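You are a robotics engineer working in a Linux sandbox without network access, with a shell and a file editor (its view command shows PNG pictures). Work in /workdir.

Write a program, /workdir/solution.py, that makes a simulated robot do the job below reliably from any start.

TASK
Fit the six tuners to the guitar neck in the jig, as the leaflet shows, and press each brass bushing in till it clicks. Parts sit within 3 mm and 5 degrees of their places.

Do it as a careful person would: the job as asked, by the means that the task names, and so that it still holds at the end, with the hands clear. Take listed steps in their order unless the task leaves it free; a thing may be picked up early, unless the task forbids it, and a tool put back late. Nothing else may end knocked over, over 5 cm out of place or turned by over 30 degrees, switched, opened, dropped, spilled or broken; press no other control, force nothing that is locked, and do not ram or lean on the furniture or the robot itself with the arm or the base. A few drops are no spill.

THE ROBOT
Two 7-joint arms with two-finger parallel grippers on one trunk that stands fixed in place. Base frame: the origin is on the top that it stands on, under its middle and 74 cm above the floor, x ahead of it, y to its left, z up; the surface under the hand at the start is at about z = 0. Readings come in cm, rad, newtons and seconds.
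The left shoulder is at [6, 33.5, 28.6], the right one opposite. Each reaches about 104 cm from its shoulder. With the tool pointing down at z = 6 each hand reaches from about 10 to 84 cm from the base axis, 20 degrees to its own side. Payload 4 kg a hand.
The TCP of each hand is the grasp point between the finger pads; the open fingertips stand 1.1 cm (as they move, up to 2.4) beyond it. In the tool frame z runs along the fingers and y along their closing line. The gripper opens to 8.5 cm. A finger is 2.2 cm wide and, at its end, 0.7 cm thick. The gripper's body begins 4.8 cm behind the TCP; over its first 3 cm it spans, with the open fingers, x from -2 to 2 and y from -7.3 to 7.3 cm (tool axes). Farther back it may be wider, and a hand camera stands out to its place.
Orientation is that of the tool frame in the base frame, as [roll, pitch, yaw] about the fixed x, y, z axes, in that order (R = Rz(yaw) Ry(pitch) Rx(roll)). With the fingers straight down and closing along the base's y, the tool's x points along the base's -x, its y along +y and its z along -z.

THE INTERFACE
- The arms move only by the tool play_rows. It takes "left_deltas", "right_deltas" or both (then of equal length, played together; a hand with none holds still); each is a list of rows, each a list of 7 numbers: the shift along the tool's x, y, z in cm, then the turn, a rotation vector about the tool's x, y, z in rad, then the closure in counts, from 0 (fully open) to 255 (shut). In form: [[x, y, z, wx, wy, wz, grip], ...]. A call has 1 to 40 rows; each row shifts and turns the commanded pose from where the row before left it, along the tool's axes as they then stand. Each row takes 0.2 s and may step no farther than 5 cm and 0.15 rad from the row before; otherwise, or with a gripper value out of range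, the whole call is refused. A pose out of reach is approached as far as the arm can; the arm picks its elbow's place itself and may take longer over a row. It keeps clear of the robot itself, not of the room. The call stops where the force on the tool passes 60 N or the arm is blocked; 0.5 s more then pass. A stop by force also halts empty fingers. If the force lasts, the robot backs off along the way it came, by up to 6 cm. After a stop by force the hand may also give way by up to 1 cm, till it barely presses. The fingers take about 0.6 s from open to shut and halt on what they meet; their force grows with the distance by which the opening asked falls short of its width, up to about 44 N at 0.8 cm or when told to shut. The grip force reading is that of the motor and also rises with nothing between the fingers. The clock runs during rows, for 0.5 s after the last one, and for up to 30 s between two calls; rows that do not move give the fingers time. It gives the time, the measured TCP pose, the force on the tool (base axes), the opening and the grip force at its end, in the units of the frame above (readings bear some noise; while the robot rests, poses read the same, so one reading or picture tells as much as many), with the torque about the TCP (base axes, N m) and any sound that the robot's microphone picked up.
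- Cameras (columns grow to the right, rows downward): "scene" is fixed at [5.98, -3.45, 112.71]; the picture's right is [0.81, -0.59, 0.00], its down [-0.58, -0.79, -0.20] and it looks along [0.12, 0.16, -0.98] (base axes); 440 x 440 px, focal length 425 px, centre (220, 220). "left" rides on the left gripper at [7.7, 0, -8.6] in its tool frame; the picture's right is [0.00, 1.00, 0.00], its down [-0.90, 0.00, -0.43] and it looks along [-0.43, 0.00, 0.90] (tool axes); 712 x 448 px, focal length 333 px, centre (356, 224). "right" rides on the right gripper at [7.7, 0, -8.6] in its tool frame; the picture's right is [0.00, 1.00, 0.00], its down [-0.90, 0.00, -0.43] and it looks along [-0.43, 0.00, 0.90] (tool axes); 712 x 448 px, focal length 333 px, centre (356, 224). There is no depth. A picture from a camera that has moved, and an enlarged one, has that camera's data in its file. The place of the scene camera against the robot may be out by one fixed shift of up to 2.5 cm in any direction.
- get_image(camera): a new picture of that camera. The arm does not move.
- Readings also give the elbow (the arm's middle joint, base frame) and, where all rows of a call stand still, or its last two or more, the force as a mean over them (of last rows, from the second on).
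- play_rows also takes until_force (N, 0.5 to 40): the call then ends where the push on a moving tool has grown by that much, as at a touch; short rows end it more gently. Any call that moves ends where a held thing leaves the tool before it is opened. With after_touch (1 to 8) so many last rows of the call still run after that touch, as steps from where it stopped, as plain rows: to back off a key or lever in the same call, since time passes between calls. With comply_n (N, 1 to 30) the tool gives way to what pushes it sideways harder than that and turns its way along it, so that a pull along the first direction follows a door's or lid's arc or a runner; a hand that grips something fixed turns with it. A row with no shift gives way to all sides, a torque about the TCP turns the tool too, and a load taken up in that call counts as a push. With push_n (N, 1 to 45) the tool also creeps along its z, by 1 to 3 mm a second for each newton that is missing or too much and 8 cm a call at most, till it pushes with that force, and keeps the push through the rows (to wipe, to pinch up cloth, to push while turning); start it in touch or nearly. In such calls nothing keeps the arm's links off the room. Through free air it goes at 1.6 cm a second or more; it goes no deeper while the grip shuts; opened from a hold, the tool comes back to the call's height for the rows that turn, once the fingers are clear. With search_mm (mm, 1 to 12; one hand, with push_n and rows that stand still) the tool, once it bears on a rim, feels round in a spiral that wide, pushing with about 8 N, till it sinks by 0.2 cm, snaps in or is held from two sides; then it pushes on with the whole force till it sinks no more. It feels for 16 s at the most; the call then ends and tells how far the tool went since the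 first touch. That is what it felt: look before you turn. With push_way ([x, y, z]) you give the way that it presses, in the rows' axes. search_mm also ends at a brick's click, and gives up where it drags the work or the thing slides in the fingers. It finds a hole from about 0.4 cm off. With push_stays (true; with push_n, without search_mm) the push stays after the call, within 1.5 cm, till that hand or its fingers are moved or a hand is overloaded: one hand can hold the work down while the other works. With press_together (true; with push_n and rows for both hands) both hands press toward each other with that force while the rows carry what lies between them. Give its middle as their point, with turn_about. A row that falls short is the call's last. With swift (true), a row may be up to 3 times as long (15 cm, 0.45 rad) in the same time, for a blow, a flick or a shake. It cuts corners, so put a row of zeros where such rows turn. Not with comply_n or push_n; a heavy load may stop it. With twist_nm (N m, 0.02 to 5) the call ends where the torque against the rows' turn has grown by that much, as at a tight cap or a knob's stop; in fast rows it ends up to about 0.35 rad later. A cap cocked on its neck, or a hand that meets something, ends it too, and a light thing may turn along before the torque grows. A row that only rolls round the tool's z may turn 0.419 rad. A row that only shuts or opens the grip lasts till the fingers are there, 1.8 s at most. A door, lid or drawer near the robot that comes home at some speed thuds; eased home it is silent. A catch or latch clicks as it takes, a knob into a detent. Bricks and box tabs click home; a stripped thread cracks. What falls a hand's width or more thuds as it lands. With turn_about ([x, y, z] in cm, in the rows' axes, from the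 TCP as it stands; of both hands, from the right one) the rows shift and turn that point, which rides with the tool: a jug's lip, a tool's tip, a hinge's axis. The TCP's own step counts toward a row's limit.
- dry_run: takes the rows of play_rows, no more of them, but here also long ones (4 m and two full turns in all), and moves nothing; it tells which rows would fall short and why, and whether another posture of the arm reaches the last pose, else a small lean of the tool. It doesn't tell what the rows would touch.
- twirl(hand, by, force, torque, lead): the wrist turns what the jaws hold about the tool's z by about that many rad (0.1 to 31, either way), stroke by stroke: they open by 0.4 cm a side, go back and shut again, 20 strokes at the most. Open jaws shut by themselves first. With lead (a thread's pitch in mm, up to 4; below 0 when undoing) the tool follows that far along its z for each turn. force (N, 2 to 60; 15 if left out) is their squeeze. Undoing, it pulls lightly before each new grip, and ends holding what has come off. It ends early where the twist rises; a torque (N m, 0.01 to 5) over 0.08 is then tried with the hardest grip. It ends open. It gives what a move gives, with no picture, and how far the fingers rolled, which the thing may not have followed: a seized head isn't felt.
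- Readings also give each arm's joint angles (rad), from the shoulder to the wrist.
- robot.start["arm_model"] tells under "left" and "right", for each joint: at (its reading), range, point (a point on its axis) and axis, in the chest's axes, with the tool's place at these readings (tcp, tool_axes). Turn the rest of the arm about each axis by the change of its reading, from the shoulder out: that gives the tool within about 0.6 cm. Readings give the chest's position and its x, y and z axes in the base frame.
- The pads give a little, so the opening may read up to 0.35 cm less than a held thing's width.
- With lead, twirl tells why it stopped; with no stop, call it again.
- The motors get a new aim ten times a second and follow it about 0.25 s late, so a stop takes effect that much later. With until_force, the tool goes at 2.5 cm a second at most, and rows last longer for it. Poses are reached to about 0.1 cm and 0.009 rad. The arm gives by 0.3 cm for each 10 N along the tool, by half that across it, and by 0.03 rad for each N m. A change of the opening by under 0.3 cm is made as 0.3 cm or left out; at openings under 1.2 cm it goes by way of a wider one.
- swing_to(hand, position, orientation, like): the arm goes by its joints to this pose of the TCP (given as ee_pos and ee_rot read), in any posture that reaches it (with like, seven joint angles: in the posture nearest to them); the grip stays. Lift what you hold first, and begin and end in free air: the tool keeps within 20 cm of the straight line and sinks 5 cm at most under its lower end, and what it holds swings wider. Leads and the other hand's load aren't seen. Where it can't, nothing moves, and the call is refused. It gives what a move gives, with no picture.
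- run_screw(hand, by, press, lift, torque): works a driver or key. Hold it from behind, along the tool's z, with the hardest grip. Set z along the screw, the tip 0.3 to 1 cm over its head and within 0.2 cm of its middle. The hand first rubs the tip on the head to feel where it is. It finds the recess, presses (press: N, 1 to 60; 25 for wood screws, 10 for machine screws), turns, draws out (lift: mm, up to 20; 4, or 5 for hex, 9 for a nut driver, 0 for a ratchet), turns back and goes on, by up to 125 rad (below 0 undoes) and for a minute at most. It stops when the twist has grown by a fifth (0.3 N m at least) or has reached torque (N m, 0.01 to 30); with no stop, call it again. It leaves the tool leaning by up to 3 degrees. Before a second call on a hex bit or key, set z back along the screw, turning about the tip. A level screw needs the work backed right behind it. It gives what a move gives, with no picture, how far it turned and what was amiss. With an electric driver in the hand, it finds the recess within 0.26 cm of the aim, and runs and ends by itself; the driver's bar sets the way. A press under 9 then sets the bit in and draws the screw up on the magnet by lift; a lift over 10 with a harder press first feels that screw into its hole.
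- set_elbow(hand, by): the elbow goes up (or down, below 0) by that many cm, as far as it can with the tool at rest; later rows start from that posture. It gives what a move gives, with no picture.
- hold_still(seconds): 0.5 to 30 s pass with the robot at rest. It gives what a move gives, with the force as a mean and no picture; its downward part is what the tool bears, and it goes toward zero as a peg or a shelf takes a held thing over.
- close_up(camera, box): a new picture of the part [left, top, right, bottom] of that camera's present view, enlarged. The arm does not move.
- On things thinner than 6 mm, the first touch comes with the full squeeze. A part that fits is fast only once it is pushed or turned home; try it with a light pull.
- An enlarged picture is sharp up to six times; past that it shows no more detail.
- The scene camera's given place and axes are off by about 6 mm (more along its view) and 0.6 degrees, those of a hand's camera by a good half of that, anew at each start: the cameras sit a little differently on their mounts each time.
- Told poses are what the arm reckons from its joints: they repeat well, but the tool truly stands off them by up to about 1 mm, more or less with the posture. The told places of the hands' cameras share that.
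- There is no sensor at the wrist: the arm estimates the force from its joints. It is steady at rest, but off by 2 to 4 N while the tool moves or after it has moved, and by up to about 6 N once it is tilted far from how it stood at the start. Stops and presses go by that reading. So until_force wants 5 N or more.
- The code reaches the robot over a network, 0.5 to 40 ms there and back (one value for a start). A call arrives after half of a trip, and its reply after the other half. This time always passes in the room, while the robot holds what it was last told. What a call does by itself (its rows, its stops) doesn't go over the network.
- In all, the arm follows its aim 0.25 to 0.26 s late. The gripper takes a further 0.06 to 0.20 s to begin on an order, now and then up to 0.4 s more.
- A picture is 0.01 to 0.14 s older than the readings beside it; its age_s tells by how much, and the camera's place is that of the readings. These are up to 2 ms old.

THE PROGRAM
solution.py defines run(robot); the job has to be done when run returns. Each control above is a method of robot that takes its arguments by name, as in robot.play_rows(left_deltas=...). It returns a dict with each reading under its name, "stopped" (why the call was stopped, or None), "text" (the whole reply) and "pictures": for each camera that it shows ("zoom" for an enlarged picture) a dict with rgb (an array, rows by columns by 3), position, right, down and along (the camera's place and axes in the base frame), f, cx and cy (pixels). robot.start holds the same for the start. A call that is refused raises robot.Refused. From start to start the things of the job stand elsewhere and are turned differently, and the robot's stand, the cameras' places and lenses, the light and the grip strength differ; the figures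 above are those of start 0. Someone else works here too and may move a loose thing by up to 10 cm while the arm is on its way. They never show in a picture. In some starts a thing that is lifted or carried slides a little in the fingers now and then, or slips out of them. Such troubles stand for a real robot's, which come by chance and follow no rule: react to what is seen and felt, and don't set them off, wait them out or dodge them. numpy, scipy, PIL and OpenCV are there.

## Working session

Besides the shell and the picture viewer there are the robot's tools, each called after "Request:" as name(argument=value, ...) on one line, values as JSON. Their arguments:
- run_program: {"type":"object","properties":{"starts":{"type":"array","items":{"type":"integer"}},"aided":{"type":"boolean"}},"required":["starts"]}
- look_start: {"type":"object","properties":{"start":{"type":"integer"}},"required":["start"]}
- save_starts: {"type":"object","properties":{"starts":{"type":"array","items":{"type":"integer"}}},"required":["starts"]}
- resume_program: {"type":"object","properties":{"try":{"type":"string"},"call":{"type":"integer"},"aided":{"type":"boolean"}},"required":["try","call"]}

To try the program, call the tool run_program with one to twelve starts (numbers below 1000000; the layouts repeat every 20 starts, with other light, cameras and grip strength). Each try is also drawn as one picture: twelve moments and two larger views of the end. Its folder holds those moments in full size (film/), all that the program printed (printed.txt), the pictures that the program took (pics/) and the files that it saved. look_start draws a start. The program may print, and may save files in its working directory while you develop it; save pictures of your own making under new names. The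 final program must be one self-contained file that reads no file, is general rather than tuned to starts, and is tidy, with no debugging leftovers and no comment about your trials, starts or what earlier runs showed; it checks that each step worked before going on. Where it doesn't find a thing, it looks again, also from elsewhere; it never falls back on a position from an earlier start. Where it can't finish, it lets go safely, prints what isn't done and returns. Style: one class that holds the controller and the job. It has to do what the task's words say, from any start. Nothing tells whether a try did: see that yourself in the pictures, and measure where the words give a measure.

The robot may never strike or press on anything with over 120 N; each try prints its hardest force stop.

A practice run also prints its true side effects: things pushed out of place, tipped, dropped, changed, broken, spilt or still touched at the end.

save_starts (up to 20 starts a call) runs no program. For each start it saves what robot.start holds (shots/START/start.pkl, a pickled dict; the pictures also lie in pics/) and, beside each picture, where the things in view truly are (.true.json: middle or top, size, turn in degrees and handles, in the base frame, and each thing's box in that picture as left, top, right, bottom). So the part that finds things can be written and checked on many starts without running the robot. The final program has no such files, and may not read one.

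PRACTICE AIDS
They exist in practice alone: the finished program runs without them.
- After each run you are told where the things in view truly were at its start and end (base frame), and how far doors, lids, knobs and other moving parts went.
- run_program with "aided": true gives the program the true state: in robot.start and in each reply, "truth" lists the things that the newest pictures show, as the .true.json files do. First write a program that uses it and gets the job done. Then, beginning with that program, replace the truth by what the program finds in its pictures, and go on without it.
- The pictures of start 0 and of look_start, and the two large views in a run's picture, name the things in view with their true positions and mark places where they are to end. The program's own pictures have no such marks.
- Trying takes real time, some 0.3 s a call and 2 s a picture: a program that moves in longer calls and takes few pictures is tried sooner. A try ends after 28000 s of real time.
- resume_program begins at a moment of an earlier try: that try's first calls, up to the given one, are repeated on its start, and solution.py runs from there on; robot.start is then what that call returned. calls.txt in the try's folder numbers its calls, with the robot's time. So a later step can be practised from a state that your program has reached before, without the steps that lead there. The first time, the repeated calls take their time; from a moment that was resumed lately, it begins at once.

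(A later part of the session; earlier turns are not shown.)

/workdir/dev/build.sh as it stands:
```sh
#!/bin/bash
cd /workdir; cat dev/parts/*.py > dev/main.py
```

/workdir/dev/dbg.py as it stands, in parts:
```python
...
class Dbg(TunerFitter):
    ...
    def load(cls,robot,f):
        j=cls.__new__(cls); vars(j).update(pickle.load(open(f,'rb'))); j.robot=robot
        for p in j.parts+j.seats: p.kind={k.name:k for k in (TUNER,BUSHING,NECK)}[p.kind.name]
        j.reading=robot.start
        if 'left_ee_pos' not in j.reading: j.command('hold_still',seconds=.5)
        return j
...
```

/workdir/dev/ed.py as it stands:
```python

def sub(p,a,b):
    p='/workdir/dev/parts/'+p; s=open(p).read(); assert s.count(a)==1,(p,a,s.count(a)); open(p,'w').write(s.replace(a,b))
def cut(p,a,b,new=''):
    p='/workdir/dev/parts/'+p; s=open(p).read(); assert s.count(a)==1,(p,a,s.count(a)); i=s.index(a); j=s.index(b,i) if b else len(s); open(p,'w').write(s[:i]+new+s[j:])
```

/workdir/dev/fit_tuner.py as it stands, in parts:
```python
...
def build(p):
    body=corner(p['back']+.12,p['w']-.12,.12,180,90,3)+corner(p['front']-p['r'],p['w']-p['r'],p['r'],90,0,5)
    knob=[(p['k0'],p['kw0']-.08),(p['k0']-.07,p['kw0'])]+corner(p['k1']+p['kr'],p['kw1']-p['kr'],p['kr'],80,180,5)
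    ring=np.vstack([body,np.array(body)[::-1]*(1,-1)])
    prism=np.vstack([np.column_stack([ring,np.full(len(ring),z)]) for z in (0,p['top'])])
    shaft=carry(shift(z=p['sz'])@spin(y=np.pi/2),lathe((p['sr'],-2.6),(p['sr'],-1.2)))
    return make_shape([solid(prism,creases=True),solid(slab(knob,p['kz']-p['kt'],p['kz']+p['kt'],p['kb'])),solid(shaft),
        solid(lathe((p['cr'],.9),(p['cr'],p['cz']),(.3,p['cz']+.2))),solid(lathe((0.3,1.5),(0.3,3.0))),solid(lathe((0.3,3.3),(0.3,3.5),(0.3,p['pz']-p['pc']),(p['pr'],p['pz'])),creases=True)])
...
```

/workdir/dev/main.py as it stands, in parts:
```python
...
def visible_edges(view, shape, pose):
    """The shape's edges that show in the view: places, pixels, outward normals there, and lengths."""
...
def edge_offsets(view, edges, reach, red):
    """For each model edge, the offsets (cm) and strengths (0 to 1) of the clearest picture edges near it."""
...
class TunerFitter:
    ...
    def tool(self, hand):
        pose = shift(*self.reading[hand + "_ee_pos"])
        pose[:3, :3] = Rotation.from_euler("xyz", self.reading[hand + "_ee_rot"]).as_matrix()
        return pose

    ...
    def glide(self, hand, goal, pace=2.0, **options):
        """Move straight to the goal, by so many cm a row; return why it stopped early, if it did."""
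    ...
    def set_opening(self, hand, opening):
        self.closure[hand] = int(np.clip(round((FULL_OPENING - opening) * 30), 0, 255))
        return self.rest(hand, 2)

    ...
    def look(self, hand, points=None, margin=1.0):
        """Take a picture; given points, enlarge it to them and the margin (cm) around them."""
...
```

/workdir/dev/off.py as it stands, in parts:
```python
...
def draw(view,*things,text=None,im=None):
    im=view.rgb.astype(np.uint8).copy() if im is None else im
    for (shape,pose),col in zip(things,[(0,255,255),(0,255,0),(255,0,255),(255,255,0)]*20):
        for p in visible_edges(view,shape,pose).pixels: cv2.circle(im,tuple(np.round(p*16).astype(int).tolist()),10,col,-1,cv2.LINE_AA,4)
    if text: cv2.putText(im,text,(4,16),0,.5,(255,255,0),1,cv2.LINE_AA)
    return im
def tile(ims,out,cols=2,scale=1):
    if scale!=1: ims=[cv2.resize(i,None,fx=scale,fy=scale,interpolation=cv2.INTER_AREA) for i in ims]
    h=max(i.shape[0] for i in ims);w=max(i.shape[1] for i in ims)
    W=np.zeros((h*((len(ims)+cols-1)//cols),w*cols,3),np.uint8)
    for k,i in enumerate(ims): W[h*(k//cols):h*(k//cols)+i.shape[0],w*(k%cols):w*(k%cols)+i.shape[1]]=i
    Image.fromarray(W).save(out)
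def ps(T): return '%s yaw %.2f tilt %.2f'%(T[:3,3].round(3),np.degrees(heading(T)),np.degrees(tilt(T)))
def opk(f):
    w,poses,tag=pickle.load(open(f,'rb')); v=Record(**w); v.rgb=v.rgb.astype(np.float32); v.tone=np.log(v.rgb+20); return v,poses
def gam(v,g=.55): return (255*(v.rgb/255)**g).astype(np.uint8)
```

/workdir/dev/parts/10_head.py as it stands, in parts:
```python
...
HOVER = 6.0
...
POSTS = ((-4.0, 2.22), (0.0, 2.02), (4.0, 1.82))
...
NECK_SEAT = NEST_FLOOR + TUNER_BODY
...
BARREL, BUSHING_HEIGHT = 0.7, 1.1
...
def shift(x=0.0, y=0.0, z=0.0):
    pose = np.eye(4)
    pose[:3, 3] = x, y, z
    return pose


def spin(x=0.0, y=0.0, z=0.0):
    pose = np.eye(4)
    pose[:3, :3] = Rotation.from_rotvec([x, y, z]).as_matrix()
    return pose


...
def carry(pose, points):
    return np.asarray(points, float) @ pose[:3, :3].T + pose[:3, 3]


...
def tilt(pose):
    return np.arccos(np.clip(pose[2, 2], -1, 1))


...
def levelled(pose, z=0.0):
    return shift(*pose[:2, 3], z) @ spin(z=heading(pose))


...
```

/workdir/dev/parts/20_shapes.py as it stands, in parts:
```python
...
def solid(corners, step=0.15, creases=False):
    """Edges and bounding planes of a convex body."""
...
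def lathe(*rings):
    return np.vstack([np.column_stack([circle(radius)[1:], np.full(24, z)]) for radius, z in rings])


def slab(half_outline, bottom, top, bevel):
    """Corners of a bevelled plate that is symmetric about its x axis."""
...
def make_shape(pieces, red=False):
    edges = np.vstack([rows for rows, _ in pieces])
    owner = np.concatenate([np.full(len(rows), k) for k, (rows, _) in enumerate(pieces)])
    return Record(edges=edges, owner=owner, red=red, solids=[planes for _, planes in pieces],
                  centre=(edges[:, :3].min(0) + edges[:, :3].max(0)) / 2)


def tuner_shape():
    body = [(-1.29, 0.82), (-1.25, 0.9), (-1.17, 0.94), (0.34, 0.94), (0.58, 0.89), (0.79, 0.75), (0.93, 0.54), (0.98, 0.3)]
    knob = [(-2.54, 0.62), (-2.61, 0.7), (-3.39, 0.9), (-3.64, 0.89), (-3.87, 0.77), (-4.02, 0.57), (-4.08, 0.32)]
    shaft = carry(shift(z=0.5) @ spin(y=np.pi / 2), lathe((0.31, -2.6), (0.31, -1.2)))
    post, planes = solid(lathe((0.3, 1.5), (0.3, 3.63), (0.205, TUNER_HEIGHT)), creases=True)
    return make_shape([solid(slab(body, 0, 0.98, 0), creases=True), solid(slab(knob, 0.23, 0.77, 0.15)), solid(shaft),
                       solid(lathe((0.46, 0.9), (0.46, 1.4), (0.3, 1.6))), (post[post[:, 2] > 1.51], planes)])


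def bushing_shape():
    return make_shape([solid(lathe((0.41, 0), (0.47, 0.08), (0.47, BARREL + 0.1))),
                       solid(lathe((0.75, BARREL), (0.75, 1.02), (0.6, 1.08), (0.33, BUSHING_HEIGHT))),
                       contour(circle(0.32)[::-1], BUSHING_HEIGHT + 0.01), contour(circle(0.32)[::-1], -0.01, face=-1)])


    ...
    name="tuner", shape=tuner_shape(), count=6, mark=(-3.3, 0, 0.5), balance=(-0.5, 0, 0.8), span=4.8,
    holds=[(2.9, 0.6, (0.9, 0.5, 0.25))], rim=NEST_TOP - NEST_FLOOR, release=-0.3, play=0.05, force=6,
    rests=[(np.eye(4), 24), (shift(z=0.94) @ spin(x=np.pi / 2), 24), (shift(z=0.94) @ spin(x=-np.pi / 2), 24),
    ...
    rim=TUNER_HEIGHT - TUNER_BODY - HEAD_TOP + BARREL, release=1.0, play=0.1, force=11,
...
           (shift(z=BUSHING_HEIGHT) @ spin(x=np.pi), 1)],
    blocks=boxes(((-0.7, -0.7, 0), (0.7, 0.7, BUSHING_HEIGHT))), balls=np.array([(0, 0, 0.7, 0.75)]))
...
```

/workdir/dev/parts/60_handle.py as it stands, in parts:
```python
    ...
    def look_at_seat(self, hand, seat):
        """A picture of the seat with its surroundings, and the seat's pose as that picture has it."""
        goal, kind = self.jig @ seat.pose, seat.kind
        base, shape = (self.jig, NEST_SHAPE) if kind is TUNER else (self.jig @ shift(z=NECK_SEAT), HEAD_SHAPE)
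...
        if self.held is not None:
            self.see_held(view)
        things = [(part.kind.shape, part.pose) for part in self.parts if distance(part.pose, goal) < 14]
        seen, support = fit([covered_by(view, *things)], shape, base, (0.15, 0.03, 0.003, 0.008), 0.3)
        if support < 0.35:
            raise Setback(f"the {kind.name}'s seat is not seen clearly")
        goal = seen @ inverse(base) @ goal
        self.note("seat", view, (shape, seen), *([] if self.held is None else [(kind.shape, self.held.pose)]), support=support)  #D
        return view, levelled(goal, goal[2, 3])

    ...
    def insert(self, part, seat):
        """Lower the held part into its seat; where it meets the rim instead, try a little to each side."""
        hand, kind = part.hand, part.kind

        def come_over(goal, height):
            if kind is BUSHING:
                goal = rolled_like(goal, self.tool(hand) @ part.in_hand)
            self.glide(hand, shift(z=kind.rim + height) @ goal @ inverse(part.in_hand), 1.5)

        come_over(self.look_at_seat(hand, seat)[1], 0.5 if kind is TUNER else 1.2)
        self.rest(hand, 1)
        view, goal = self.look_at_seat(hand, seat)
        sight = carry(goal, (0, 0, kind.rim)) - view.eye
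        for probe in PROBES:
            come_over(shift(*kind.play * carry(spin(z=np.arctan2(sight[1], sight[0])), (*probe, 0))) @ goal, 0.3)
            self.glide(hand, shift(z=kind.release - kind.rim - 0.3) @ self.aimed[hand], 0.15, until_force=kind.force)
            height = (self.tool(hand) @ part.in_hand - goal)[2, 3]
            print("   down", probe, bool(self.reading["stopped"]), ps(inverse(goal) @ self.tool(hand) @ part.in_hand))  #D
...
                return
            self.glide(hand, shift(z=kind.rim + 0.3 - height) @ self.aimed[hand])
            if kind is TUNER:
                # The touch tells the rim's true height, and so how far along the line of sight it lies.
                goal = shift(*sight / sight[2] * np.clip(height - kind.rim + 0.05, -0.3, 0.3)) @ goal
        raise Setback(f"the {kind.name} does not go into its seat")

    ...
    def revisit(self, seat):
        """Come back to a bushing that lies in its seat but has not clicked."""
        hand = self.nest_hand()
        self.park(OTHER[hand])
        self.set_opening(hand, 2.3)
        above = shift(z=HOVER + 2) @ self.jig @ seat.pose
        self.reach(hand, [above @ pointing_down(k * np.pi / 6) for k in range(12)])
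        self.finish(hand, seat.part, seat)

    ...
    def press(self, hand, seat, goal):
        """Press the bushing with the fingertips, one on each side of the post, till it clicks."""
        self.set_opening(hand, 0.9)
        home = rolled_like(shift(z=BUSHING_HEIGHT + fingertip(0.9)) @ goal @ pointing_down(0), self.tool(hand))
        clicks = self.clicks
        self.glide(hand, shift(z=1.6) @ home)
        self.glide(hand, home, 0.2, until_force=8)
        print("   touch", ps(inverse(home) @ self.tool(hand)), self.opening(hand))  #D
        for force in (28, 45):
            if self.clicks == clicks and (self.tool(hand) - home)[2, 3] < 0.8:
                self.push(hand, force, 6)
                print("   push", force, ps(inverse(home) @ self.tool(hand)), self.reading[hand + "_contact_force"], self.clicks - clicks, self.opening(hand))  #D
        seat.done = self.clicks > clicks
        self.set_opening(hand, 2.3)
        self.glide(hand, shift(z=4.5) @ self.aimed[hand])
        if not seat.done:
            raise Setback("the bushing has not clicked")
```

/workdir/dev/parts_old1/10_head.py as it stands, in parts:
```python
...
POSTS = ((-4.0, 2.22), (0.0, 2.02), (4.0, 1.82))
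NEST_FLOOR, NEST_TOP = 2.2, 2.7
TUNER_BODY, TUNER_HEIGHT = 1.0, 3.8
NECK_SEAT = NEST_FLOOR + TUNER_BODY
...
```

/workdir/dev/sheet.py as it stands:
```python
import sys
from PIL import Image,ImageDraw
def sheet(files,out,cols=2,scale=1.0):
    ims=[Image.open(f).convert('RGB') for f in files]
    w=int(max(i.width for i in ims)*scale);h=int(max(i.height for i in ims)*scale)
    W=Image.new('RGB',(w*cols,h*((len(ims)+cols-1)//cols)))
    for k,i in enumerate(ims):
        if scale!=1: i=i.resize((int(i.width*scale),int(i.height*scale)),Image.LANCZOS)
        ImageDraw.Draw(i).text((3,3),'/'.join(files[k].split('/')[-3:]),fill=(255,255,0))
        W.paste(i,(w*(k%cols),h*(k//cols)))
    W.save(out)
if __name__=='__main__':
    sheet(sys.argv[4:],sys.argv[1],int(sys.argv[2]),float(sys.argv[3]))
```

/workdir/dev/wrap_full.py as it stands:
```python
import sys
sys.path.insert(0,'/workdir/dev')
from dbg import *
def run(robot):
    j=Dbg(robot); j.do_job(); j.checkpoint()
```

```bash
cd /workdir
python - <<'E'
import sys; sys.path.insert(0,'dev')
from ed import *
sub('10_head.py','NEST_FLOOR, NEST_TOP = 2.2, 2.7','NEST_FLOOR, NEST_TOP = 2.0, 2.6')
sub('10_head.py','TUNER_BODY, TUNER_HEIGHT = 1.0, 3.8','TUNER_BODY, TUNER_HEIGHT = 1.1, 3.8')
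sub('20_shapes.py','''    rests=[(np.eye(4), 1), (shift(z=0.75) @ spin(x=np.pi / 2), 18), (shift(z=BUSHING_HEIGHT) @ spin(x=np.pi), 1)],''','''    rests=[(np.eye(4), 1), (shift(z=0.45) @ spin(x=1.17), 18), (shift(z=0.75) @ spin(x=np.pi / 2), 18),
           (shift(z=BUSHING_HEIGHT) @ spin(x=np.pi), 1)],''')
sub('20_shapes.py','release=-0.5, play=0.05','release=-0.3, play=0.05')
sub('60_handle.py','''        self.glide(hand, shift(z=4.5) @ self.aimed[hand])
        if not seat.done:''','''        self.set_opening(hand, 2.3)
        self.glide(hand, shift(z=4.5) @ self.aimed[hand])
        if not seat.done:''')
sub('60_handle.py','''        points = [carry(base, shape.edges[:, :3]), *(carry(shift(z=z) @ goal, kind.shape.edges[:, :3]) for z in (0, HOVER))]
        view = self.look(hand, np.vstack(points), 0.3)
''','''        poses = [goal] if self.held is None else [goal, self.tool(hand) @ self.held.in_hand]
        points = [carry(base, shape.edges[:, :3]), *(carry(pose, kind.shape.edges[:, :3]) for pose in poses)]
        view = self.look(hand, np.vstack(points), 0.5)
''')
sub('60_handle.py','if height < (kind.rim + max(kind.release, -0.2)) / 2:','if height < (kind.rim + max(kind.release, 0)) / 2:')
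E
sh dev/build.sh; cp dev/wrap_full.py solution.py
```

```text
(no output)
```

Request:
run_program(starts=[0,5])

```text
start 0: the program ran to its end; ended at 566 s after 354 calls; force stops 0; side effects: none; picture: runs/030_start0/film.png
truly, at the start (base frame, cm): fretted guitar neck middle [44.2, -10.2, 1.4], turned -92.0 degrees; tuner middle [47.7, 37.3, 1.9], turned -159.0 degrees; tuner middle [26.2, 37.3, 1.9], turned 131.0 degrees; tuner middle [38.1, 39.3, 1.9], turned 45.0 degrees; tuner middle [58.3, 26.9, 1.9], turned -90.0 degrees; tuner middle [38.9, 31.6, 1.9], turned 60.0 degrees; tuner middle [42.8, 51.0, 1.9], turned 9.0 degrees; brass bushing middle [53.4, 22.9, 0.6], turned 84.0 degrees; brass bushing middle [26.1, -20.3, 0.6], turned 69.0 degrees; brass bushing middle [26.0, -12.1, 0.7], turned 88.0 degrees; fret wire carton middle [65.2, 60.0, 4.2], turned -88.0 degrees; nut blanks carton middle [65.2, 42.0, 4.2], turned -93.0 degrees; leaflet middle [66.2, -0.3, 13.3], turned -91.0 degrees
truly, at the end (base frame, cm): fretted guitar neck middle [44.2, -10.2, 1.4], turned -92.0 degrees; tuner middle [28.9, 25.0, 3.9], turned -90.0 degrees; tuner middle [28.7, 21.0, 3.9], turned -90.0 degrees; tuner middle [37.0, 34.8, 1.0], turned 91.0 degrees; tuner middle [58.4, 26.9, 1.9], turned -95.0 degrees; tuner middle [28.4, 17.0, 3.9], turned -89.0 degrees; tuner middle [36.1, 17.0, 3.9], turned 90.0 degrees; brass bushing middle [53.4, 22.9, 0.6], turned 84.0 degrees
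Setback: the tuner slipped out of the fingers.
Setback: the tuner lies otherwise than was thought.
Setback: the tuner does not go into its seat.
Setback: the tuner lies otherwise than was thought.
Setback: the tuner is not where it was.
Setback: the tuner is not where it was.
Setback: the tuner is not where it was.
Setback: the tuner is not where it was.
Setback: the tuner is not where it was.
Setback: the tuner is not where it was.
Setback: the tuner is not where it was.
Setback: the tuner is not where it was.
Setback: the tuner is not where it was.
Setback: the tuner is not where it was.
Not done: tuner (far row, place 2), tuner (far row, place 3), neck (on the jig), bushing (near row, place 1), bushing (near row, place 2), bushing (near row, place 3), bushing (far row, place 1), bushing (far row, place 2), bushing (far row, place 3)

start 5: the program ran to its end; ended at 488 s after 239 calls; force stops 0; side effects: none; picture: runs/030_start5/film.png
truly, at the start (base frame, cm): fretted guitar neck middle [56.5, -16.2, 1.4], turned -44.0 degrees; tuner middle [27.2, 21.7, 1.9], turned -33.0 degrees; tuner middle [13.7, 8.7, 1.9], turned 158.0 degrees; tuner middle [45.8, 21.1, 1.9], turned -109.0 degrees; tuner middle [11.3, -16.1, 1.9], turned 8.0 degrees; tuner middle [28.7, 12.8, 1.9], turned 173.0 degrees; tuner middle [21.8, 15.6, 1.9], turned -10.0 degrees; brass bushing middle [14.3, -22.4, 0.6], turned 38.0 degrees; brass bushing middle [29.7, -33.0, 0.6], turned 44.0 degrees; brass bushing middle [25.9, -14.9, 0.6], turned 19.0 degrees; brass bushing middle [19.6, -28.4, 0.6], turned 115.0 degrees; brass bushing middle [44.3, -35.3, 1.4], turned -140.0 degrees; brass bushing middle [23.2, -18.2, 0.6], turned 135.0 degrees; leaflet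 middle [65.9, 0.3, 13.3], turned -48.0 degrees; nut blanks carton middle [37.6, 33.4, 4.2], turned -48.0 degrees
truly, at the end (base frame, cm): fretted guitar neck middle [56.5, -16.2, 1.4], turned -44.0 degrees; tuner middle [31.7, -2.3, 3.9], turned 135.0 degrees; tuner middle [23.9, -4.4, 3.9], turned -45.0 degrees; tuner middle [45.8, 21.1, 1.9], turned -109.0 degrees; tuner middle [29.3, -10.4, 3.9], turned -45.0 degrees; tuner middle [26.5, -7.4, 3.9], turned -46.0 degrees; tuner middle [34.6, -4.9, 3.9], turned 136.0 degrees; brass bushing middle [14.3, -22.4, 0.6], turned 38.0 degrees; brass bushing middle [29.7, -33.0, 0.6], turned 44.0 degrees; brass bushing middle [25.9, -14.9, 0.6], turned 19.0 degrees; brass bushing middle [19.6, -28.4, 0.6], turned 115.0 degrees; brass bushing middle [44.3, -35.3, 1.4], turned -140.0 degrees; brass bushing middle [23.2, -18.2, 0.6], turned 135.0 degrees; fret wire carton middle [24.9, 46.1, 4.2], turned -43.0 degrees
Setback: the tuner is not where it was.
Setback: the tuner slipped out of the fingers.
Setback: there is no way to take the tuner.
Setback: there is no way to take the tuner.
Setback: there is no way to take the tuner.
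Setback: there is no way to take the tuner.
Setback: there is no way to take the tuner.
Setback: there is no way to take the tuner.
Setback: there is no way to take the tuner.
Setback: there is no way to take the tuner.
Setback: there is no way to take the tuner.
Setback: there is no way to take the tuner.
Setback: there is no way to take the tuner.
Setback: there is no way to take the tuner.
Setback: there is no way to take the tuner.
Setback: there is no way to take the tuner.
Setback: there is no way to take the tuner.
Setback: there is no way to take the tuner.
Setback: there is no way to take the tuner.
Setback: there is no way to take the tuner.
Setback: there is no way to take the tuner.
Setback: there is no way to take the tuner.
Not done: tuner (far row, place 3), neck (on the jig), bushing (near row, place 1), bushing (near row, place 2), bushing (near row, place 3), bushing (far row, place 1), bushing (far row, place 2), bushing (far row, place 3)
```

```bash
cd /workdir/runs; grep -v "state" 030_start0/log.txt | sed -n '1,150p' | cut -c1-130 | awk '/^plan/{f=1} f'
```

```text
plan tuner [37.36 32.13  0.  ] y149.6 t0.1 left 0.93 [-0.  -0.   4.4] y30.0 t0.0 drop 0.0 t 124
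  17 examine [37.43 32.39  0.  ] y150.0 t0.2 0.67
  18 near [37.43 32.38  0.  ] y150.1 t0.3 0.67
  grip 0.6 [-0.02  0.03  0.01] y-0.3 t0.2
   held [-0.05  0.03 -0.03] y0.2 t0.5 0.77 0.77
  19 seat [32.15 21.08 -0.04] y90.2 t0.1 | [29.96 16.99  8.02] y-0.1 t0.3 0.64
   held [ 0.04  0.01 -0.02] y-0.2 t0.2 0.84 0.84
  20 seat [32.17 21.11 -0.03] y90.2 t0.1 | [29.98 17.1   3.05] y-0.2 t0.4 0.76
   down (0, 0) True [ 0.06 -0.03  0.55] y0.2 t0.2
   down (0, 0) True [ 0.09 -0.03  0.54] y0.2 t0.2
   down (1, 0) True [ 0.09 -0.02  0.56] y0.2 t0.2
   down (0, 1) True [0.   0.02 0.  ] y0.2 t0.2
  21 seat [32.15 21.07 -0.02] y90.2 t0.1 0.65
  22 confirm [29.93 17.06  1.98] y0.7 t0.3 0.78
   lies [-0.    0.    0.01] y0.5 t0.3 0.78
plan tuner [24.85 36.11 -0.  ] y-138.5 t0.2 right 1.35 [0.26 0.   4.38] y0.0 t10.0 drop 0.0 t 165
  23 examine [24.96 36.33 -0.  ] y-138.7 t0.2 0.83
  24 near [24.96 36.33 -0.  ] y-138.7 t0.3 0.83
  grip 0.6 [-0.01  0.04  0.01] y-0.1 t0.3
   held [ 0.02 -0.03  0.03] y-0.4 t0.4 0.82 0.61
  25 seat [32.16 20.99  0.01] y90.1 t0.1 | [30.14 21.04  8.  ] y-0.7 t0.9 0.67
   held [-0.02 -0.    0.01] y-4.3 t0.3 0.89 0.67
  26 seat [32.16 20.98  0.02] y90.1 t0.1 | [30.14 20.97  3.12] y-4.1 t0.4 0.7
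   down (0, 0) True [ 0.07 -0.    0.6 ] y-0.0 t0.4
   down (0, 0) False [ 0.03 -0.01  0.02] y-0.0 t0.3
  27 seat [32.17 21.01 -0.  ] y90.1 t0.1 0.69
  28 confirm [30.19 21.01  2.03] y0.2 t0.2 0.85
   lies [0.03 0.01 0.02] y0.1 t0.2 0.85
plan tuner [36.86 40.16  0.  ] y134.4 t0.1 left 1.29 [-0.  -0.   4.4] y30.0 t0.0 drop 0.0 t 217
  29 examine [36.94 40.45  0.  ] y134.4 t0.2 0.7
  30 near [36.93 40.44  0.  ] y134.5 t0.3 0.68
  grip 0.6 [ 0.02 -0.   -0.04] y0.2 t0.2
   >> swing_to ['stopped (left hand): the held thing left the tool; the commanded pose is now the measured one']
Setback: the tuner slipped out of the fingers.
     at 244.4
  31 examine [36.19 37.1   0.94] y55.8 t90.0 0.55
plan tuner [48.07 35.53 -0.  ] y-69.5 t0.1 right 1.59 [ 0.36 -0.36  4.31] y-45.0 t20.0 drop 0.0 t 251
  32 examine [48.22 35.8   0.  ] y-68.9 t0.2 0.75
  33 near [48.23 35.8   0.  ] y-68.9 t0.3 0.73
  grip 0.56 [-0.06 -0.   -0.01] y0.3 t0.1
   held [-0.03 -0.04  0.  ] y-0.7 t0.5 0.79 0.81
  34 seat [32.16 21.    0.  ] y90.1 t0.0 | [30.25 24.98  7.98] y-0.3 t0.7 0.81
   held [0.01 0.05 0.02] y0.3 t0.4 0.86 0.88
  35 seat [32.16 21.03  0.  ] y90.1 t0.0 | [30.36 25.02  3.06] y0.4 t0.5 0.8
   down (0, 0) True [0.02 0.03 0.07] y-0.1 t0.1
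  36 seat [32.15 20.97  0.01] y90.1 t0.0 0.78
  37 confirm [30.34 25.01  2.03] y0.3 t1.0 0.76
   lies [0.02 0.04 0.02] y0.2 t1.0 0.76
plan tuner [59.67 26.67  0.  ] y0.2 t0.2 left 1.83 [-0.07 -0.25  4.38] y75.0 t10.0 drop 0.0 t 291
  38 examine [59.83 26.97  0.  ] y0.2 t0.1 0.76
Setback: the tuner lies otherwise than was thought.
     at 313.0
plan tuner [59.83 26.97  0.  ] y0.2 t0.1 left 2.13 [-0.   -0.61  4.32] y90.0 t10.0 drop 0.0 t 315
  39 examine [59.78 26.95  0.  ] y-0.1 t0.2 0.74
  40 near [59.8  26.96  0.01] y-0.1 t0.3 0.69
  grip 0.6 [-0.01  0.06  0.02] y-0.3 t0.2
   held [-0.09  0.01  0.05] y-4.3 t1.1 0.77 0.8
  41 seat [32.13 21.09  0.03] y90.2 t0.6 | [34.39 17.02  8.07] y175.5 t0.8 0.54
   held [ 0.01 -0.01  0.04] y-1.0 t0.3 0.73 0.76
  42 seat [32.13 21.08  0.05] y90.0 t0.3 | [34.37 17.12  3.06] y179.3 t0.3 0.55
   down (0, 0) True [0.04 0.   0.63] y-0.2 t0.1
   down (0, 0) True [ 0.02 -0.03  0.55] y-0.2 t0.1
   down (1, 0) True [-0.01  0.02  0.49] y-0.2 t0.2
   down (0, 1) True [-0.05 -0.04  0.53] y-0.2 t0.1
   down (0, -1) True [0.02 0.02 0.62] y-0.2 t0.2
   down (-1, 0) True [-0.05 -0.06  0.49] y-0.2 t0.2
   down (1, 1) True [-0.06  0.03  0.56] y-0.2 t0.2
   down (1, -1) True [ 0.06 -0.    0.59] y-0.2 t0.1
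   down (-1, 1) True [-0.01 -0.06  0.56] y-0.2 t0.2
   down (-1, -1) True [ 0.04 -0.08  0.56] y-0.2 t0.1
   down (2, 0) True [0.   0.09 0.51] y-0.2 t0.2
   down (0, 2) True [-0.1  -0.05  0.51] y-0.2 t0.1
   down (0, -2) True [0.07 0.   0.6 ] y-0.2 t0.1
   down (-2, 0) True [ 0.   -0.12  0.53] y-0.1 t0.0
   down (3, 0) True [-0.    0.11  0.55] y-0.1 t0.1
   down (-3, 0) True [ 0.02 -0.14  0.56] y-0.1 t0.0
Setback: the tuner does not go into its seat.
     at 388.3
  set down [59.81 26.96  0.06] y-0.3 t0.1
plan tuner [42.37 52.69  0.  ] y98.9 t0.2 left 0.66 [-0.   0.   4.4] y0.0 t0.0 drop 0.0 t 405
  43 examine [42.49 52.6   0.  ] y98.7 t0.2 0.79
  44 near [42.49 52.61  0.  ] y98.7 t0.3 0.77
  grip 0.6 [ 0.   -0.01  0.  ] y-0.3 t0.2
   held [ 0.06  0.03 -0.06] y0.9 t0.3 0.78 0.79
  45 seat [32.1  21.07  0.05] y90.3 t0.1 | [34.31 17.01  7.92] y-179.2 t0.5 0.63
   held [ 0.02 -0.01 -0.08] y-0.0 t0.4 0.79 0.69
  46 seat [32.11 21.05  0.03] y90.3 t0.2 | [34.33 17.05  3.07] y-179.8 t0.3 0.68
   down (0, 0) False [ 0.01  0.03 -0.15] y0.0 t0.3
  47 seat [32.1  21.06  0.02] y90.3 t0.1 0.64
  48 confirm [34.4  17.04  1.98] y-179.7 t0.6 0.75
   lies [-0.05  0.03 -0.03] y0.1 t0.6 0.75
plan tuner [36.19 37.1   0.94] y55.8 t90.0 left 3.95 [-0.    1.6   4.34] y90.0 t48.0 drop 0.0 t 437
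  49 examine [36.1  37.18  0.95] y56.8 t90.1 0.66
Setback: the tuner lies otherwise than was thought.
     at 442.2
plan tuner [36.1  37.18  0.95] y56.8 t90.1 left 4.41 [0.   1.6  4.34] y-90.0 t48.0 drop 0.0 t 444
  50 examine [36.18 37.13  0.93] y56.9 t89.7 0.47
Setback: the tuner is not where it was.
     at 457.6
  51 examine [36.2  37.17  0.94] y56.5 t89.9 0.55
plan tuner [36.2  37.17  0.94] y56.5 t89.9 left 4.22 [-0.    1.6   4.34] y-90.0 t48.0 drop 0.0 t 464
  52 examine [36.16 37.15  0.93] y57.1 t89.7 0.47
Setback: the tuner is not where it was.
     at 469.0
  53 examine [36.18 37.15  0.94] y56.2 t90.0 0.51
plan tuner [36.18 37.15  0.94] y56.2 t90.0 left 4.23 [0.   1.6  4.34] y-90.0 t48.0 drop 0.0 t 475
  54 examine [36.16 37.13  0.93] y57.2 t89.8 0.47
Setback: the tuner is not where it was.
     at 480.4
  55 examine [36.18 37.14  0.94] y56.3 t90.0 0.53
plan tuner [36.18 37.14  0.94] y56.3 t90.0 left 4.23 [0.   1.6  4.34] y-90.0 t48.0 drop 0.0 t 486
  56 examine [36.17 37.12  0.93] y57.1 t89.8 0.48
Setback: the tuner is not where it was.
     at 491.9
  57 examine [36.21 37.15  0.94] y56.3 t90.0 0.53
plan tuner [36.21 37.15  0.94] y56.3 t90.0 left 4.23 [-0.    1.6   4.34] y-90.0 t48.0 drop 0.0 t 498
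  58 examine [36.14 37.14  0.93] y57.6 t89.8 0.46
```

```bash
cd /workdir/dev; python - <<'E'
from off import *
ims=[]
for n in (20,42,49,50,51,31):
    v,P=opk(f'../runs/030_start0/o{n:03d}.pk')
    th=[(NEST_SHAPE,P[0]),(TUNER.shape,P[1])] if len(P)==2 else [(TUNER.shape,P[0])]
    ims.append(draw(v,*th,im=gam(v,.7),text=str(n)))
tile(ims,'/tmp/s.png',2)
E
```

```text
(no output)
```

View /tmp/s.png

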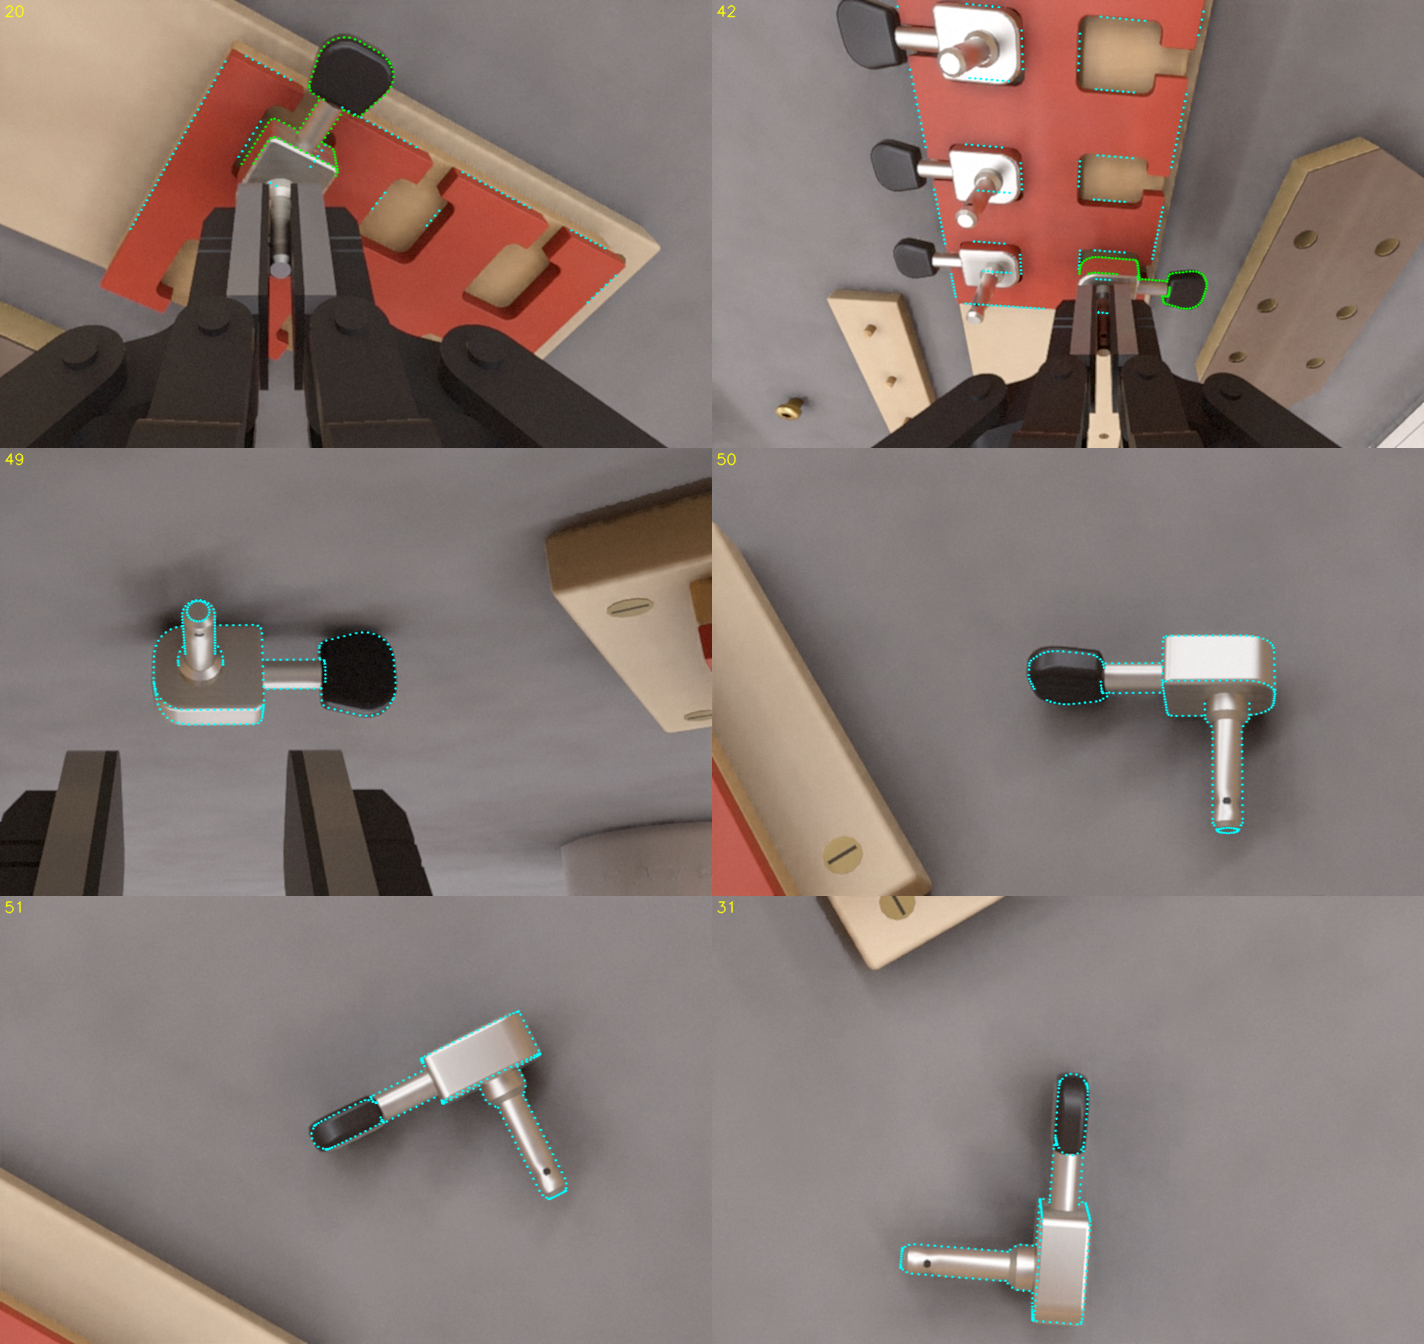

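```bash
cd /workdir/dev; cat > fit_tuner2.py <<'E'
from off import *
exec(open('fit_tuner.py').read().split("p=dict(")[0].split("from off import *")[1])
p=dict(back=-1.29,w=.94,front=.98,r=.64,top=1.05,k0=-2.54,kw0=.7,k1=-4.08,kw1=.9,kr=.55,kz=.53,kt=.27,kb=.15,sz=.53,sr=.3,cr=.46,cz=1.45,pz=3.8,pc=.17,pr=.205)
data=[]
for run,ns in (('030_start0',(18,24,30,33,40,44,31,49,50,51)),):
  for n in ns:
    v,(P,)=opk(f'../runs/{run}/o{n:03d}.pk'); data.append([v,P,(1,.001,.001,.3)])
for f in sorted(glob.glob('../runs/030_start5/o*.pk')):
    if pickle.load(open(f,'rb'))[2]=='near':
        v,(P,)=opk(f); data.append([v,P,(1,.001,.001,.3)])
for d in data:
    P=d[1]
    if tilt(P)<.3: d[1]=levelled(P)
def scores(sh):
    t=[]
    for v,P,_ in data:
        e=visible_edges(v,sh,P); o,s=edge_offsets(v,e,.12,False)
        t.append((s*np.exp(-.5*(o/.025)**2)).max(1)@e.lengths/e.lengths.sum())
    return np.array(t)
for it,step in enumerate((.03,.02,.02,.01,.01,.01)):
    sh=build(p)
    for d in data: d[1]=fit([d[0]],sh,d[1],d[2],.2)[0]
    best=scores(sh).mean()
    for k in sorted(set(p)-{'pz'}):
        for s in (step,-step):
            q=dict(p); q[k]+=s; sc=scores(build(q)).mean()
            if sc>best: p,best=q,sc; break
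    print(it,round(best,3),{k:round(v,2) for k,v in p.items()})
sh=build(p)
for v,P,_ in data: A,s=fit([v],sh,P,(1,1,.001,.3),.3); print(ps(A),round(s,2),round(fit([v],TUNER.shape,P,_,.2)[1],2))
E
timeout 500 python fit_tuner2.py; grep -v state ../runs/030_start5/log.txt | grep "fixture\|plan\|down\|Setback" | head -40
```

```text
0 0.658 {'back': -1.29, 'w': 0.94, 'front': 0.95, 'r': 0.64, 'top': 1.05, 'k0': -2.51, 'kw0': 0.7, 'k1': -4.08, 'kw1': 0.9, 'kr': 0.55, 'kz': 0.53, 'kt': 0.27, 'kb': 0.12, 'sz': 0.53, 'sr': 0.3, 'cr': 0.46, 'cz': 1.42, 'pz': 3.8, 'pc': 0.14, 'pr': 0.2}
1 0.681 {'back': -1.29, 'w': 0.92, 'front': 0.95, 'r': 0.64, 'top': 1.03, 'k0': -2.53, 'kw0': 0.7, 'k1': -4.08, 'kw1': 0.9, 'kr': 0.57, 'kz': 0.51, 'kt': 0.29, 'kb': 0.1, 'sz': 0.53, 'sr': 0.3, 'cr': 0.46, 'cz': 1.42, 'pz': 3.8, 'pc': 0.14, 'pr': 0.2}
2 0.692 {'back': -1.29, 'w': 0.92, 'front': 0.97, 'r': 0.66, 'top': 1.03, 'k0': -2.53, 'kw0': 0.68, 'k1': -4.08, 'kw1': 0.9, 'kr': 0.57, 'kz': 0.51, 'kt': 0.29, 'kb': 0.08, 'sz': 0.53, 'sr': 0.3, 'cr': 0.46, 'cz': 1.42, 'pz': 3.8, 'pc': 0.14, 'pr': 0.2}
3 0.701 {'back': -1.28, 'w': 0.93, 'front': 0.97, 'r': 0.65, 'top': 1.02, 'k0': -2.54, 'kw0': 0.69, 'k1': -4.08, 'kw1': 0.9, 'kr': 0.58, 'kz': 0.51, 'kt': 0.3, 'kb': 0.07, 'sz': 0.53, 'sr': 0.3, 'cr': 0.46, 'cz': 1.42, 'pz': 3.8, 'pc': 0.14, 'pr': 0.2}
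4 0.709 {'back': -1.28, 'w': 0.93, 'front': 0.98, 'r': 0.65, 'top': 1.01, 'k0': -2.55, 'kw0': 0.69, 'k1': -4.09, 'kw1': 0.9, 'kr': 0.59, 'kz': 0.51, 'kt': 0.3, 'kb': 0.06, 'sz': 0.52, 'sr': 0.3, 'cr': 0.46, 'cz': 1.41, 'pz': 3.8, 'pc': 0.13, 'pr': 0.2}
5 0.711 {'back': -1.28, 'w': 0.93, 'front': 0.99, 'r': 0.66, 'top': 1.0, 'k0': -2.55, 'kw0': 0.69, 'k1': -4.09, 'kw1': 0.9, 'kr': 0.59, 'kz': 0.51, 'kt': 0.3, 'kb': 0.06, 'sz': 0.52, 'sr': 0.3, 'cr': 0.46, 'cz': 1.41, 'pz': 3.8, 'pc': 0.13, 'pr': 0.2}
[37.376 32.362 -0.127] yaw 150.41 tilt 0.08 0.72 0.71
[24.945 36.337 -0.034] yaw -138.83 tilt 0.10 0.82 0.84
[36.904 40.431 -0.079] yaw 134.69 tilt 0.10 0.71 0.74
[48.228 35.81   0.009] yaw -69.09 tilt 0.17 0.77 0.74
[59.812 26.921  0.033] yaw -0.72 tilt 0.13 0.78 0.68
[42.5   52.585  0.014] yaw 98.84 tilt 0.05 0.77 0.8
[36.209 37.119  0.883] yaw 55.56 tilt 90.01 0.57 0.55
[36.197 37.155  0.992] yaw 56.17 tilt 90.20 0.76 0.66
[36.194 37.136  0.955] yaw 56.13 tilt 89.78 0.57 0.47
[36.214 37.232  0.44 ] yaw 55.76 tilt 89.99 0.55 0.54
[ 11.071 -14.51   -0.098] yaw 97.73 tilt 0.05 0.77 0.83
[28.51  11.194 -0.072] yaw -96.54 tilt 0.17 0.76 0.76
[13.086  7.188 -0.107] yaw -111.44 tilt 0.14 0.76 0.74
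[22.11  17.132 -0.045] yaw 79.97 tilt 0.06 0.81 0.74
[22.405 17.764 -0.063] yaw 93.62 tilt 0.13 0.78 0.77
[28.133 23.079  0.004] yaw 56.92 tilt 0.08 0.81 0.7
  fixture 100 [19.99  2.8   0.  ] y-2.3 t0.0 0.58
  fixture 119 [ 23.51 -41.21  -0.  ] y0.0 t0.1 0.8
  fixture 181 [20.28  3.29  0.  ] y-3.2 t0.0 0.73
  fixture 119 [ 23.51 -41.21  -0.  ] y0.0 t0.1 0.79
  fixture 99 [-10.04   2.85  -0.  ] y90.0 t0.0 0.97
  fixture 266 [20.21  3.14  0.  ] y-3.0 t0.1 0.66
  fixture 191 [23.34 54.99 -0.01] y0.1 t0.0 0.61
  fixture 134 [ 23.51 -41.21  -0.  ] y0.0 t0.1 0.78
  fixture 120 [-10.05   2.87  -0.  ] y89.9 t0.0 0.93
  fixture 281 [20.22  3.16  0.  ] y-3.0 t0.1 0.66
  fixture 202 [23.34 54.99 -0.01] y0.1 t0.0 0.6
  fixture 134 [ 23.51 -41.21  -0.  ] y0.0 t0.1 0.78
  fixture 181 [-10.05   2.89  -0.  ] y90.0 t0.0 0.95
plan tuner [ 27.79 -18.1    0.  ] y-60.0 t0.0 left 0.54 [-0.  -0.   4.4] y30.0 t0.0 drop 0.0 t 123
Setback: the tuner is not where it was.
plan tuner [ 11.05 -14.6   -0.  ] y98.2 t0.1 left 1.02 [-0.   0.   4.4] y0.0 t0.0 drop 0.0 t 159
   down (0, 0) True [-0.01 -0.03  0.52] y-0.0 t0.2
   down (0, 0) False [ 0.01 -0.02 -0.02] y-0.0 t0.2
plan tuner [28.55 11.25 -0.  ] y-96.5 t0.2 right 0.92 [-0.   0.   4.4] y-30.0 t0.0 drop 0.0 t 207
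   down (0, 0) True [0.05 0.   0.51] y-0.1 t0.2
   down (0, 0) True [0.04 0.01 0.57] y-0.1 t0.3
   down (1, 0) True [ 0.08 -0.02  0.55] y-0.1 t0.2
   down (0, 1) True [0.13 0.01 0.57] y-0.1 t0.3
   down (0, -1) True [-0.01 -0.05 -0.05] y-0.1 t0.2
plan tuner [13.03  7.08 -0.  ] y-111.1 t0.1 right 0.94 [-0.   0.   4.4] y-30.0 t0.0 drop 0.0 t 273
   down (0, 0) False [ 0.02  0.01 -0.02] y0.3 t0.4
plan tuner [21.98 16.98 -0.  ] y79.9 t0.0 right 1.1 [-0.   0.   4.4] y-45.0 t0.0 drop 0.0 t 311
Setback: the tuner slipped out of the fingers.
plan tuner [22.4  17.71  0.  ] y93.6 t0.1 right 1.18 [-0.  -0.   4.4] y30.0 t0.0 drop 0.0 t 344
   down (0, 0) True [ 0.02 -0.   -0.08] y0.0 t0.1
plan tuner [28.   22.92 -0.  ] y56.9 t0.1 right 1.39 [-0.5   0.13  4.31] y-15.0 t20.0 drop 0.0 t 398
   down (0, 0) True [-0.02  0.06  0.59] y-0.1 t0.3
   down (0, 0) True [-0.06  0.07  0.51] y-0.1 t0.3
   down (1, 0) True [ 0.09  0.02 -0.04] y-0.1 t0.3
Setback: there is no way to take the tuner.
Setback: there is no way to take the tuner.
Setback: there is no way to take the tuner.
Setback: there is no way to take the tuner.
Setback: there is no way to take the tuner.
Setback: there is no way to take the tuner.
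```

```bash
cd /workdir; python - <<'E'
import sys; sys.path.insert(0,'dev')
from ed import *
cut('20_shapes.py','    body = [(-1.29','def bushing_shape','''    body = [(-1.28, 0.81), (-1.245, 0.895), (-1.16, 0.93), (0.33, 0.93), (0.58, 0.88), (0.8, 0.74), (0.94, 0.52), (0.99, 0.27)]
    knob = [(-2.55, 0.61), (-2.62, 0.69), (-3.4, 0.89), (-3.65, 0.88), (-3.88, 0.76), (-4.03, 0.56), (-4.09, 0.31)]
    shaft = carry(shift(z=0.52) @ spin(y=np.pi / 2), lathe((0.3, -2.6), (0.3, -1.2)))
    post, planes = solid(lathe((0.3, 1.5), (0.3, 3.67), (0.2, TUNER_HEIGHT)), creases=True)
    return make_shape([solid(slab(body, 0, 1.0, 0), creases=True), solid(slab(knob, 0.21, 0.81, 0.06)), solid(shaft),
                       solid(lathe((0.46, 0.9), (0.46, 1.41), (0.3, 1.61))), (post[post[:, 2] > 1.51], planes)])


''')
E
sh dev/build.sh; ls runs/030_start5/*.state | tr '\n' ' '; grep -v state runs/030_start5/log.txt | grep -n examine | head -22; ls runs/030_start5/pics | grep -v json | grep -v zoom | tr '\n' ' '
```

```text
runs/030_start5/t0122.state runs/030_start5/t0135.state runs/030_start5/t0158.state runs/030_start5/t0207.state runs/030_start5/t0273.state runs/030_start5/t0310.state runs/030_start5/t0325.state runs/030_start5/t0343.state runs/030_start5/t0397.state runs/030_start5/t0436.state runs/030_start5/t0454.state runs/030_start5/t0488.state 4:  0 examine [49.96 20.57  0.94] y-119.7 t90.0 0.25
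5:  1 examine [47.44 20.43 -0.  ] y-151.3 t0.2 0.25
6:  2 examine [47.45 20.44  0.  ] y-18.2 t0.2 0.51
7:  3 examine [ 46.39 -36.89   2.75] y-55.9 t131.0 0.26
11:  4 examine [28.56 11.35 -0.23] y-96.8 t1.4 0.49
12:  5 examine [ 26.05 -15.03  -0.  ] y0.0 t0.0 0.74
13:  6 examine [ 29.79 -33.15  -0.  ] y-0.0 t0.0 0.78
18:  7 examine [21.98 16.98 -0.  ] y79.9 t0.0 0.76
19:  8 examine [13.03  7.08 -0.  ] y-111.1 t0.1 0.7
20:  9 examine [28.   22.92 -0.  ] y56.9 t0.1 0.73
21:  10 examine [ 27.79 -18.1    0.  ] y-60.0 t0.0 0.63
22:  11 examine [ 77.5  -18.25   0.36] y132.1 t71.1 0.29
27:  12 examine [28.55 11.25 -0.  ] y-96.5 t0.2 0.62
28:  13 examine [ 23.26 -18.27  -0.  ] y-0.0 t0.0 0.75
29:  14 examine [ 14.3  -22.69  -0.27] y0.0 t9.4 0.74
30:  15 examine [ 19.63 -28.52  -0.  ] y0.0 t0.0 0.71
32:  16 examine [ 28.82 -16.49   0.94] y-43.2 t90.0 0.2
35:  17 examine [ 11.05 -14.6   -0.  ] y98.2 t0.1 0.67
37:  18 examine [ 11.06 -14.6   -0.  ] y97.7 t0.1 0.79
50:  24 examine [28.52 11.2  -0.  ] y-96.1 t0.1 0.73
66:  30 examine [13.14  7.2  -0.  ] y-111.2 t0.2 0.68
78:  36 examine [22.08 17.09 -0.  ] y80.7 t0.1 0.73
000_left.png 000_right.png 000_scene.png 002_left.png 052_right.png 059_right.png 071_left.png 081_left.png 101_right.png 217_left.png 
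```

```bash
cd /workdir/runs/030_start5; python ../../dev/sheet.py /tmp/s.png 2 1.0 o002.jpg o010.jpg o004.jpg o016.jpg pics/059_right.png pics/052_right.png
```

```text
(no output)
```

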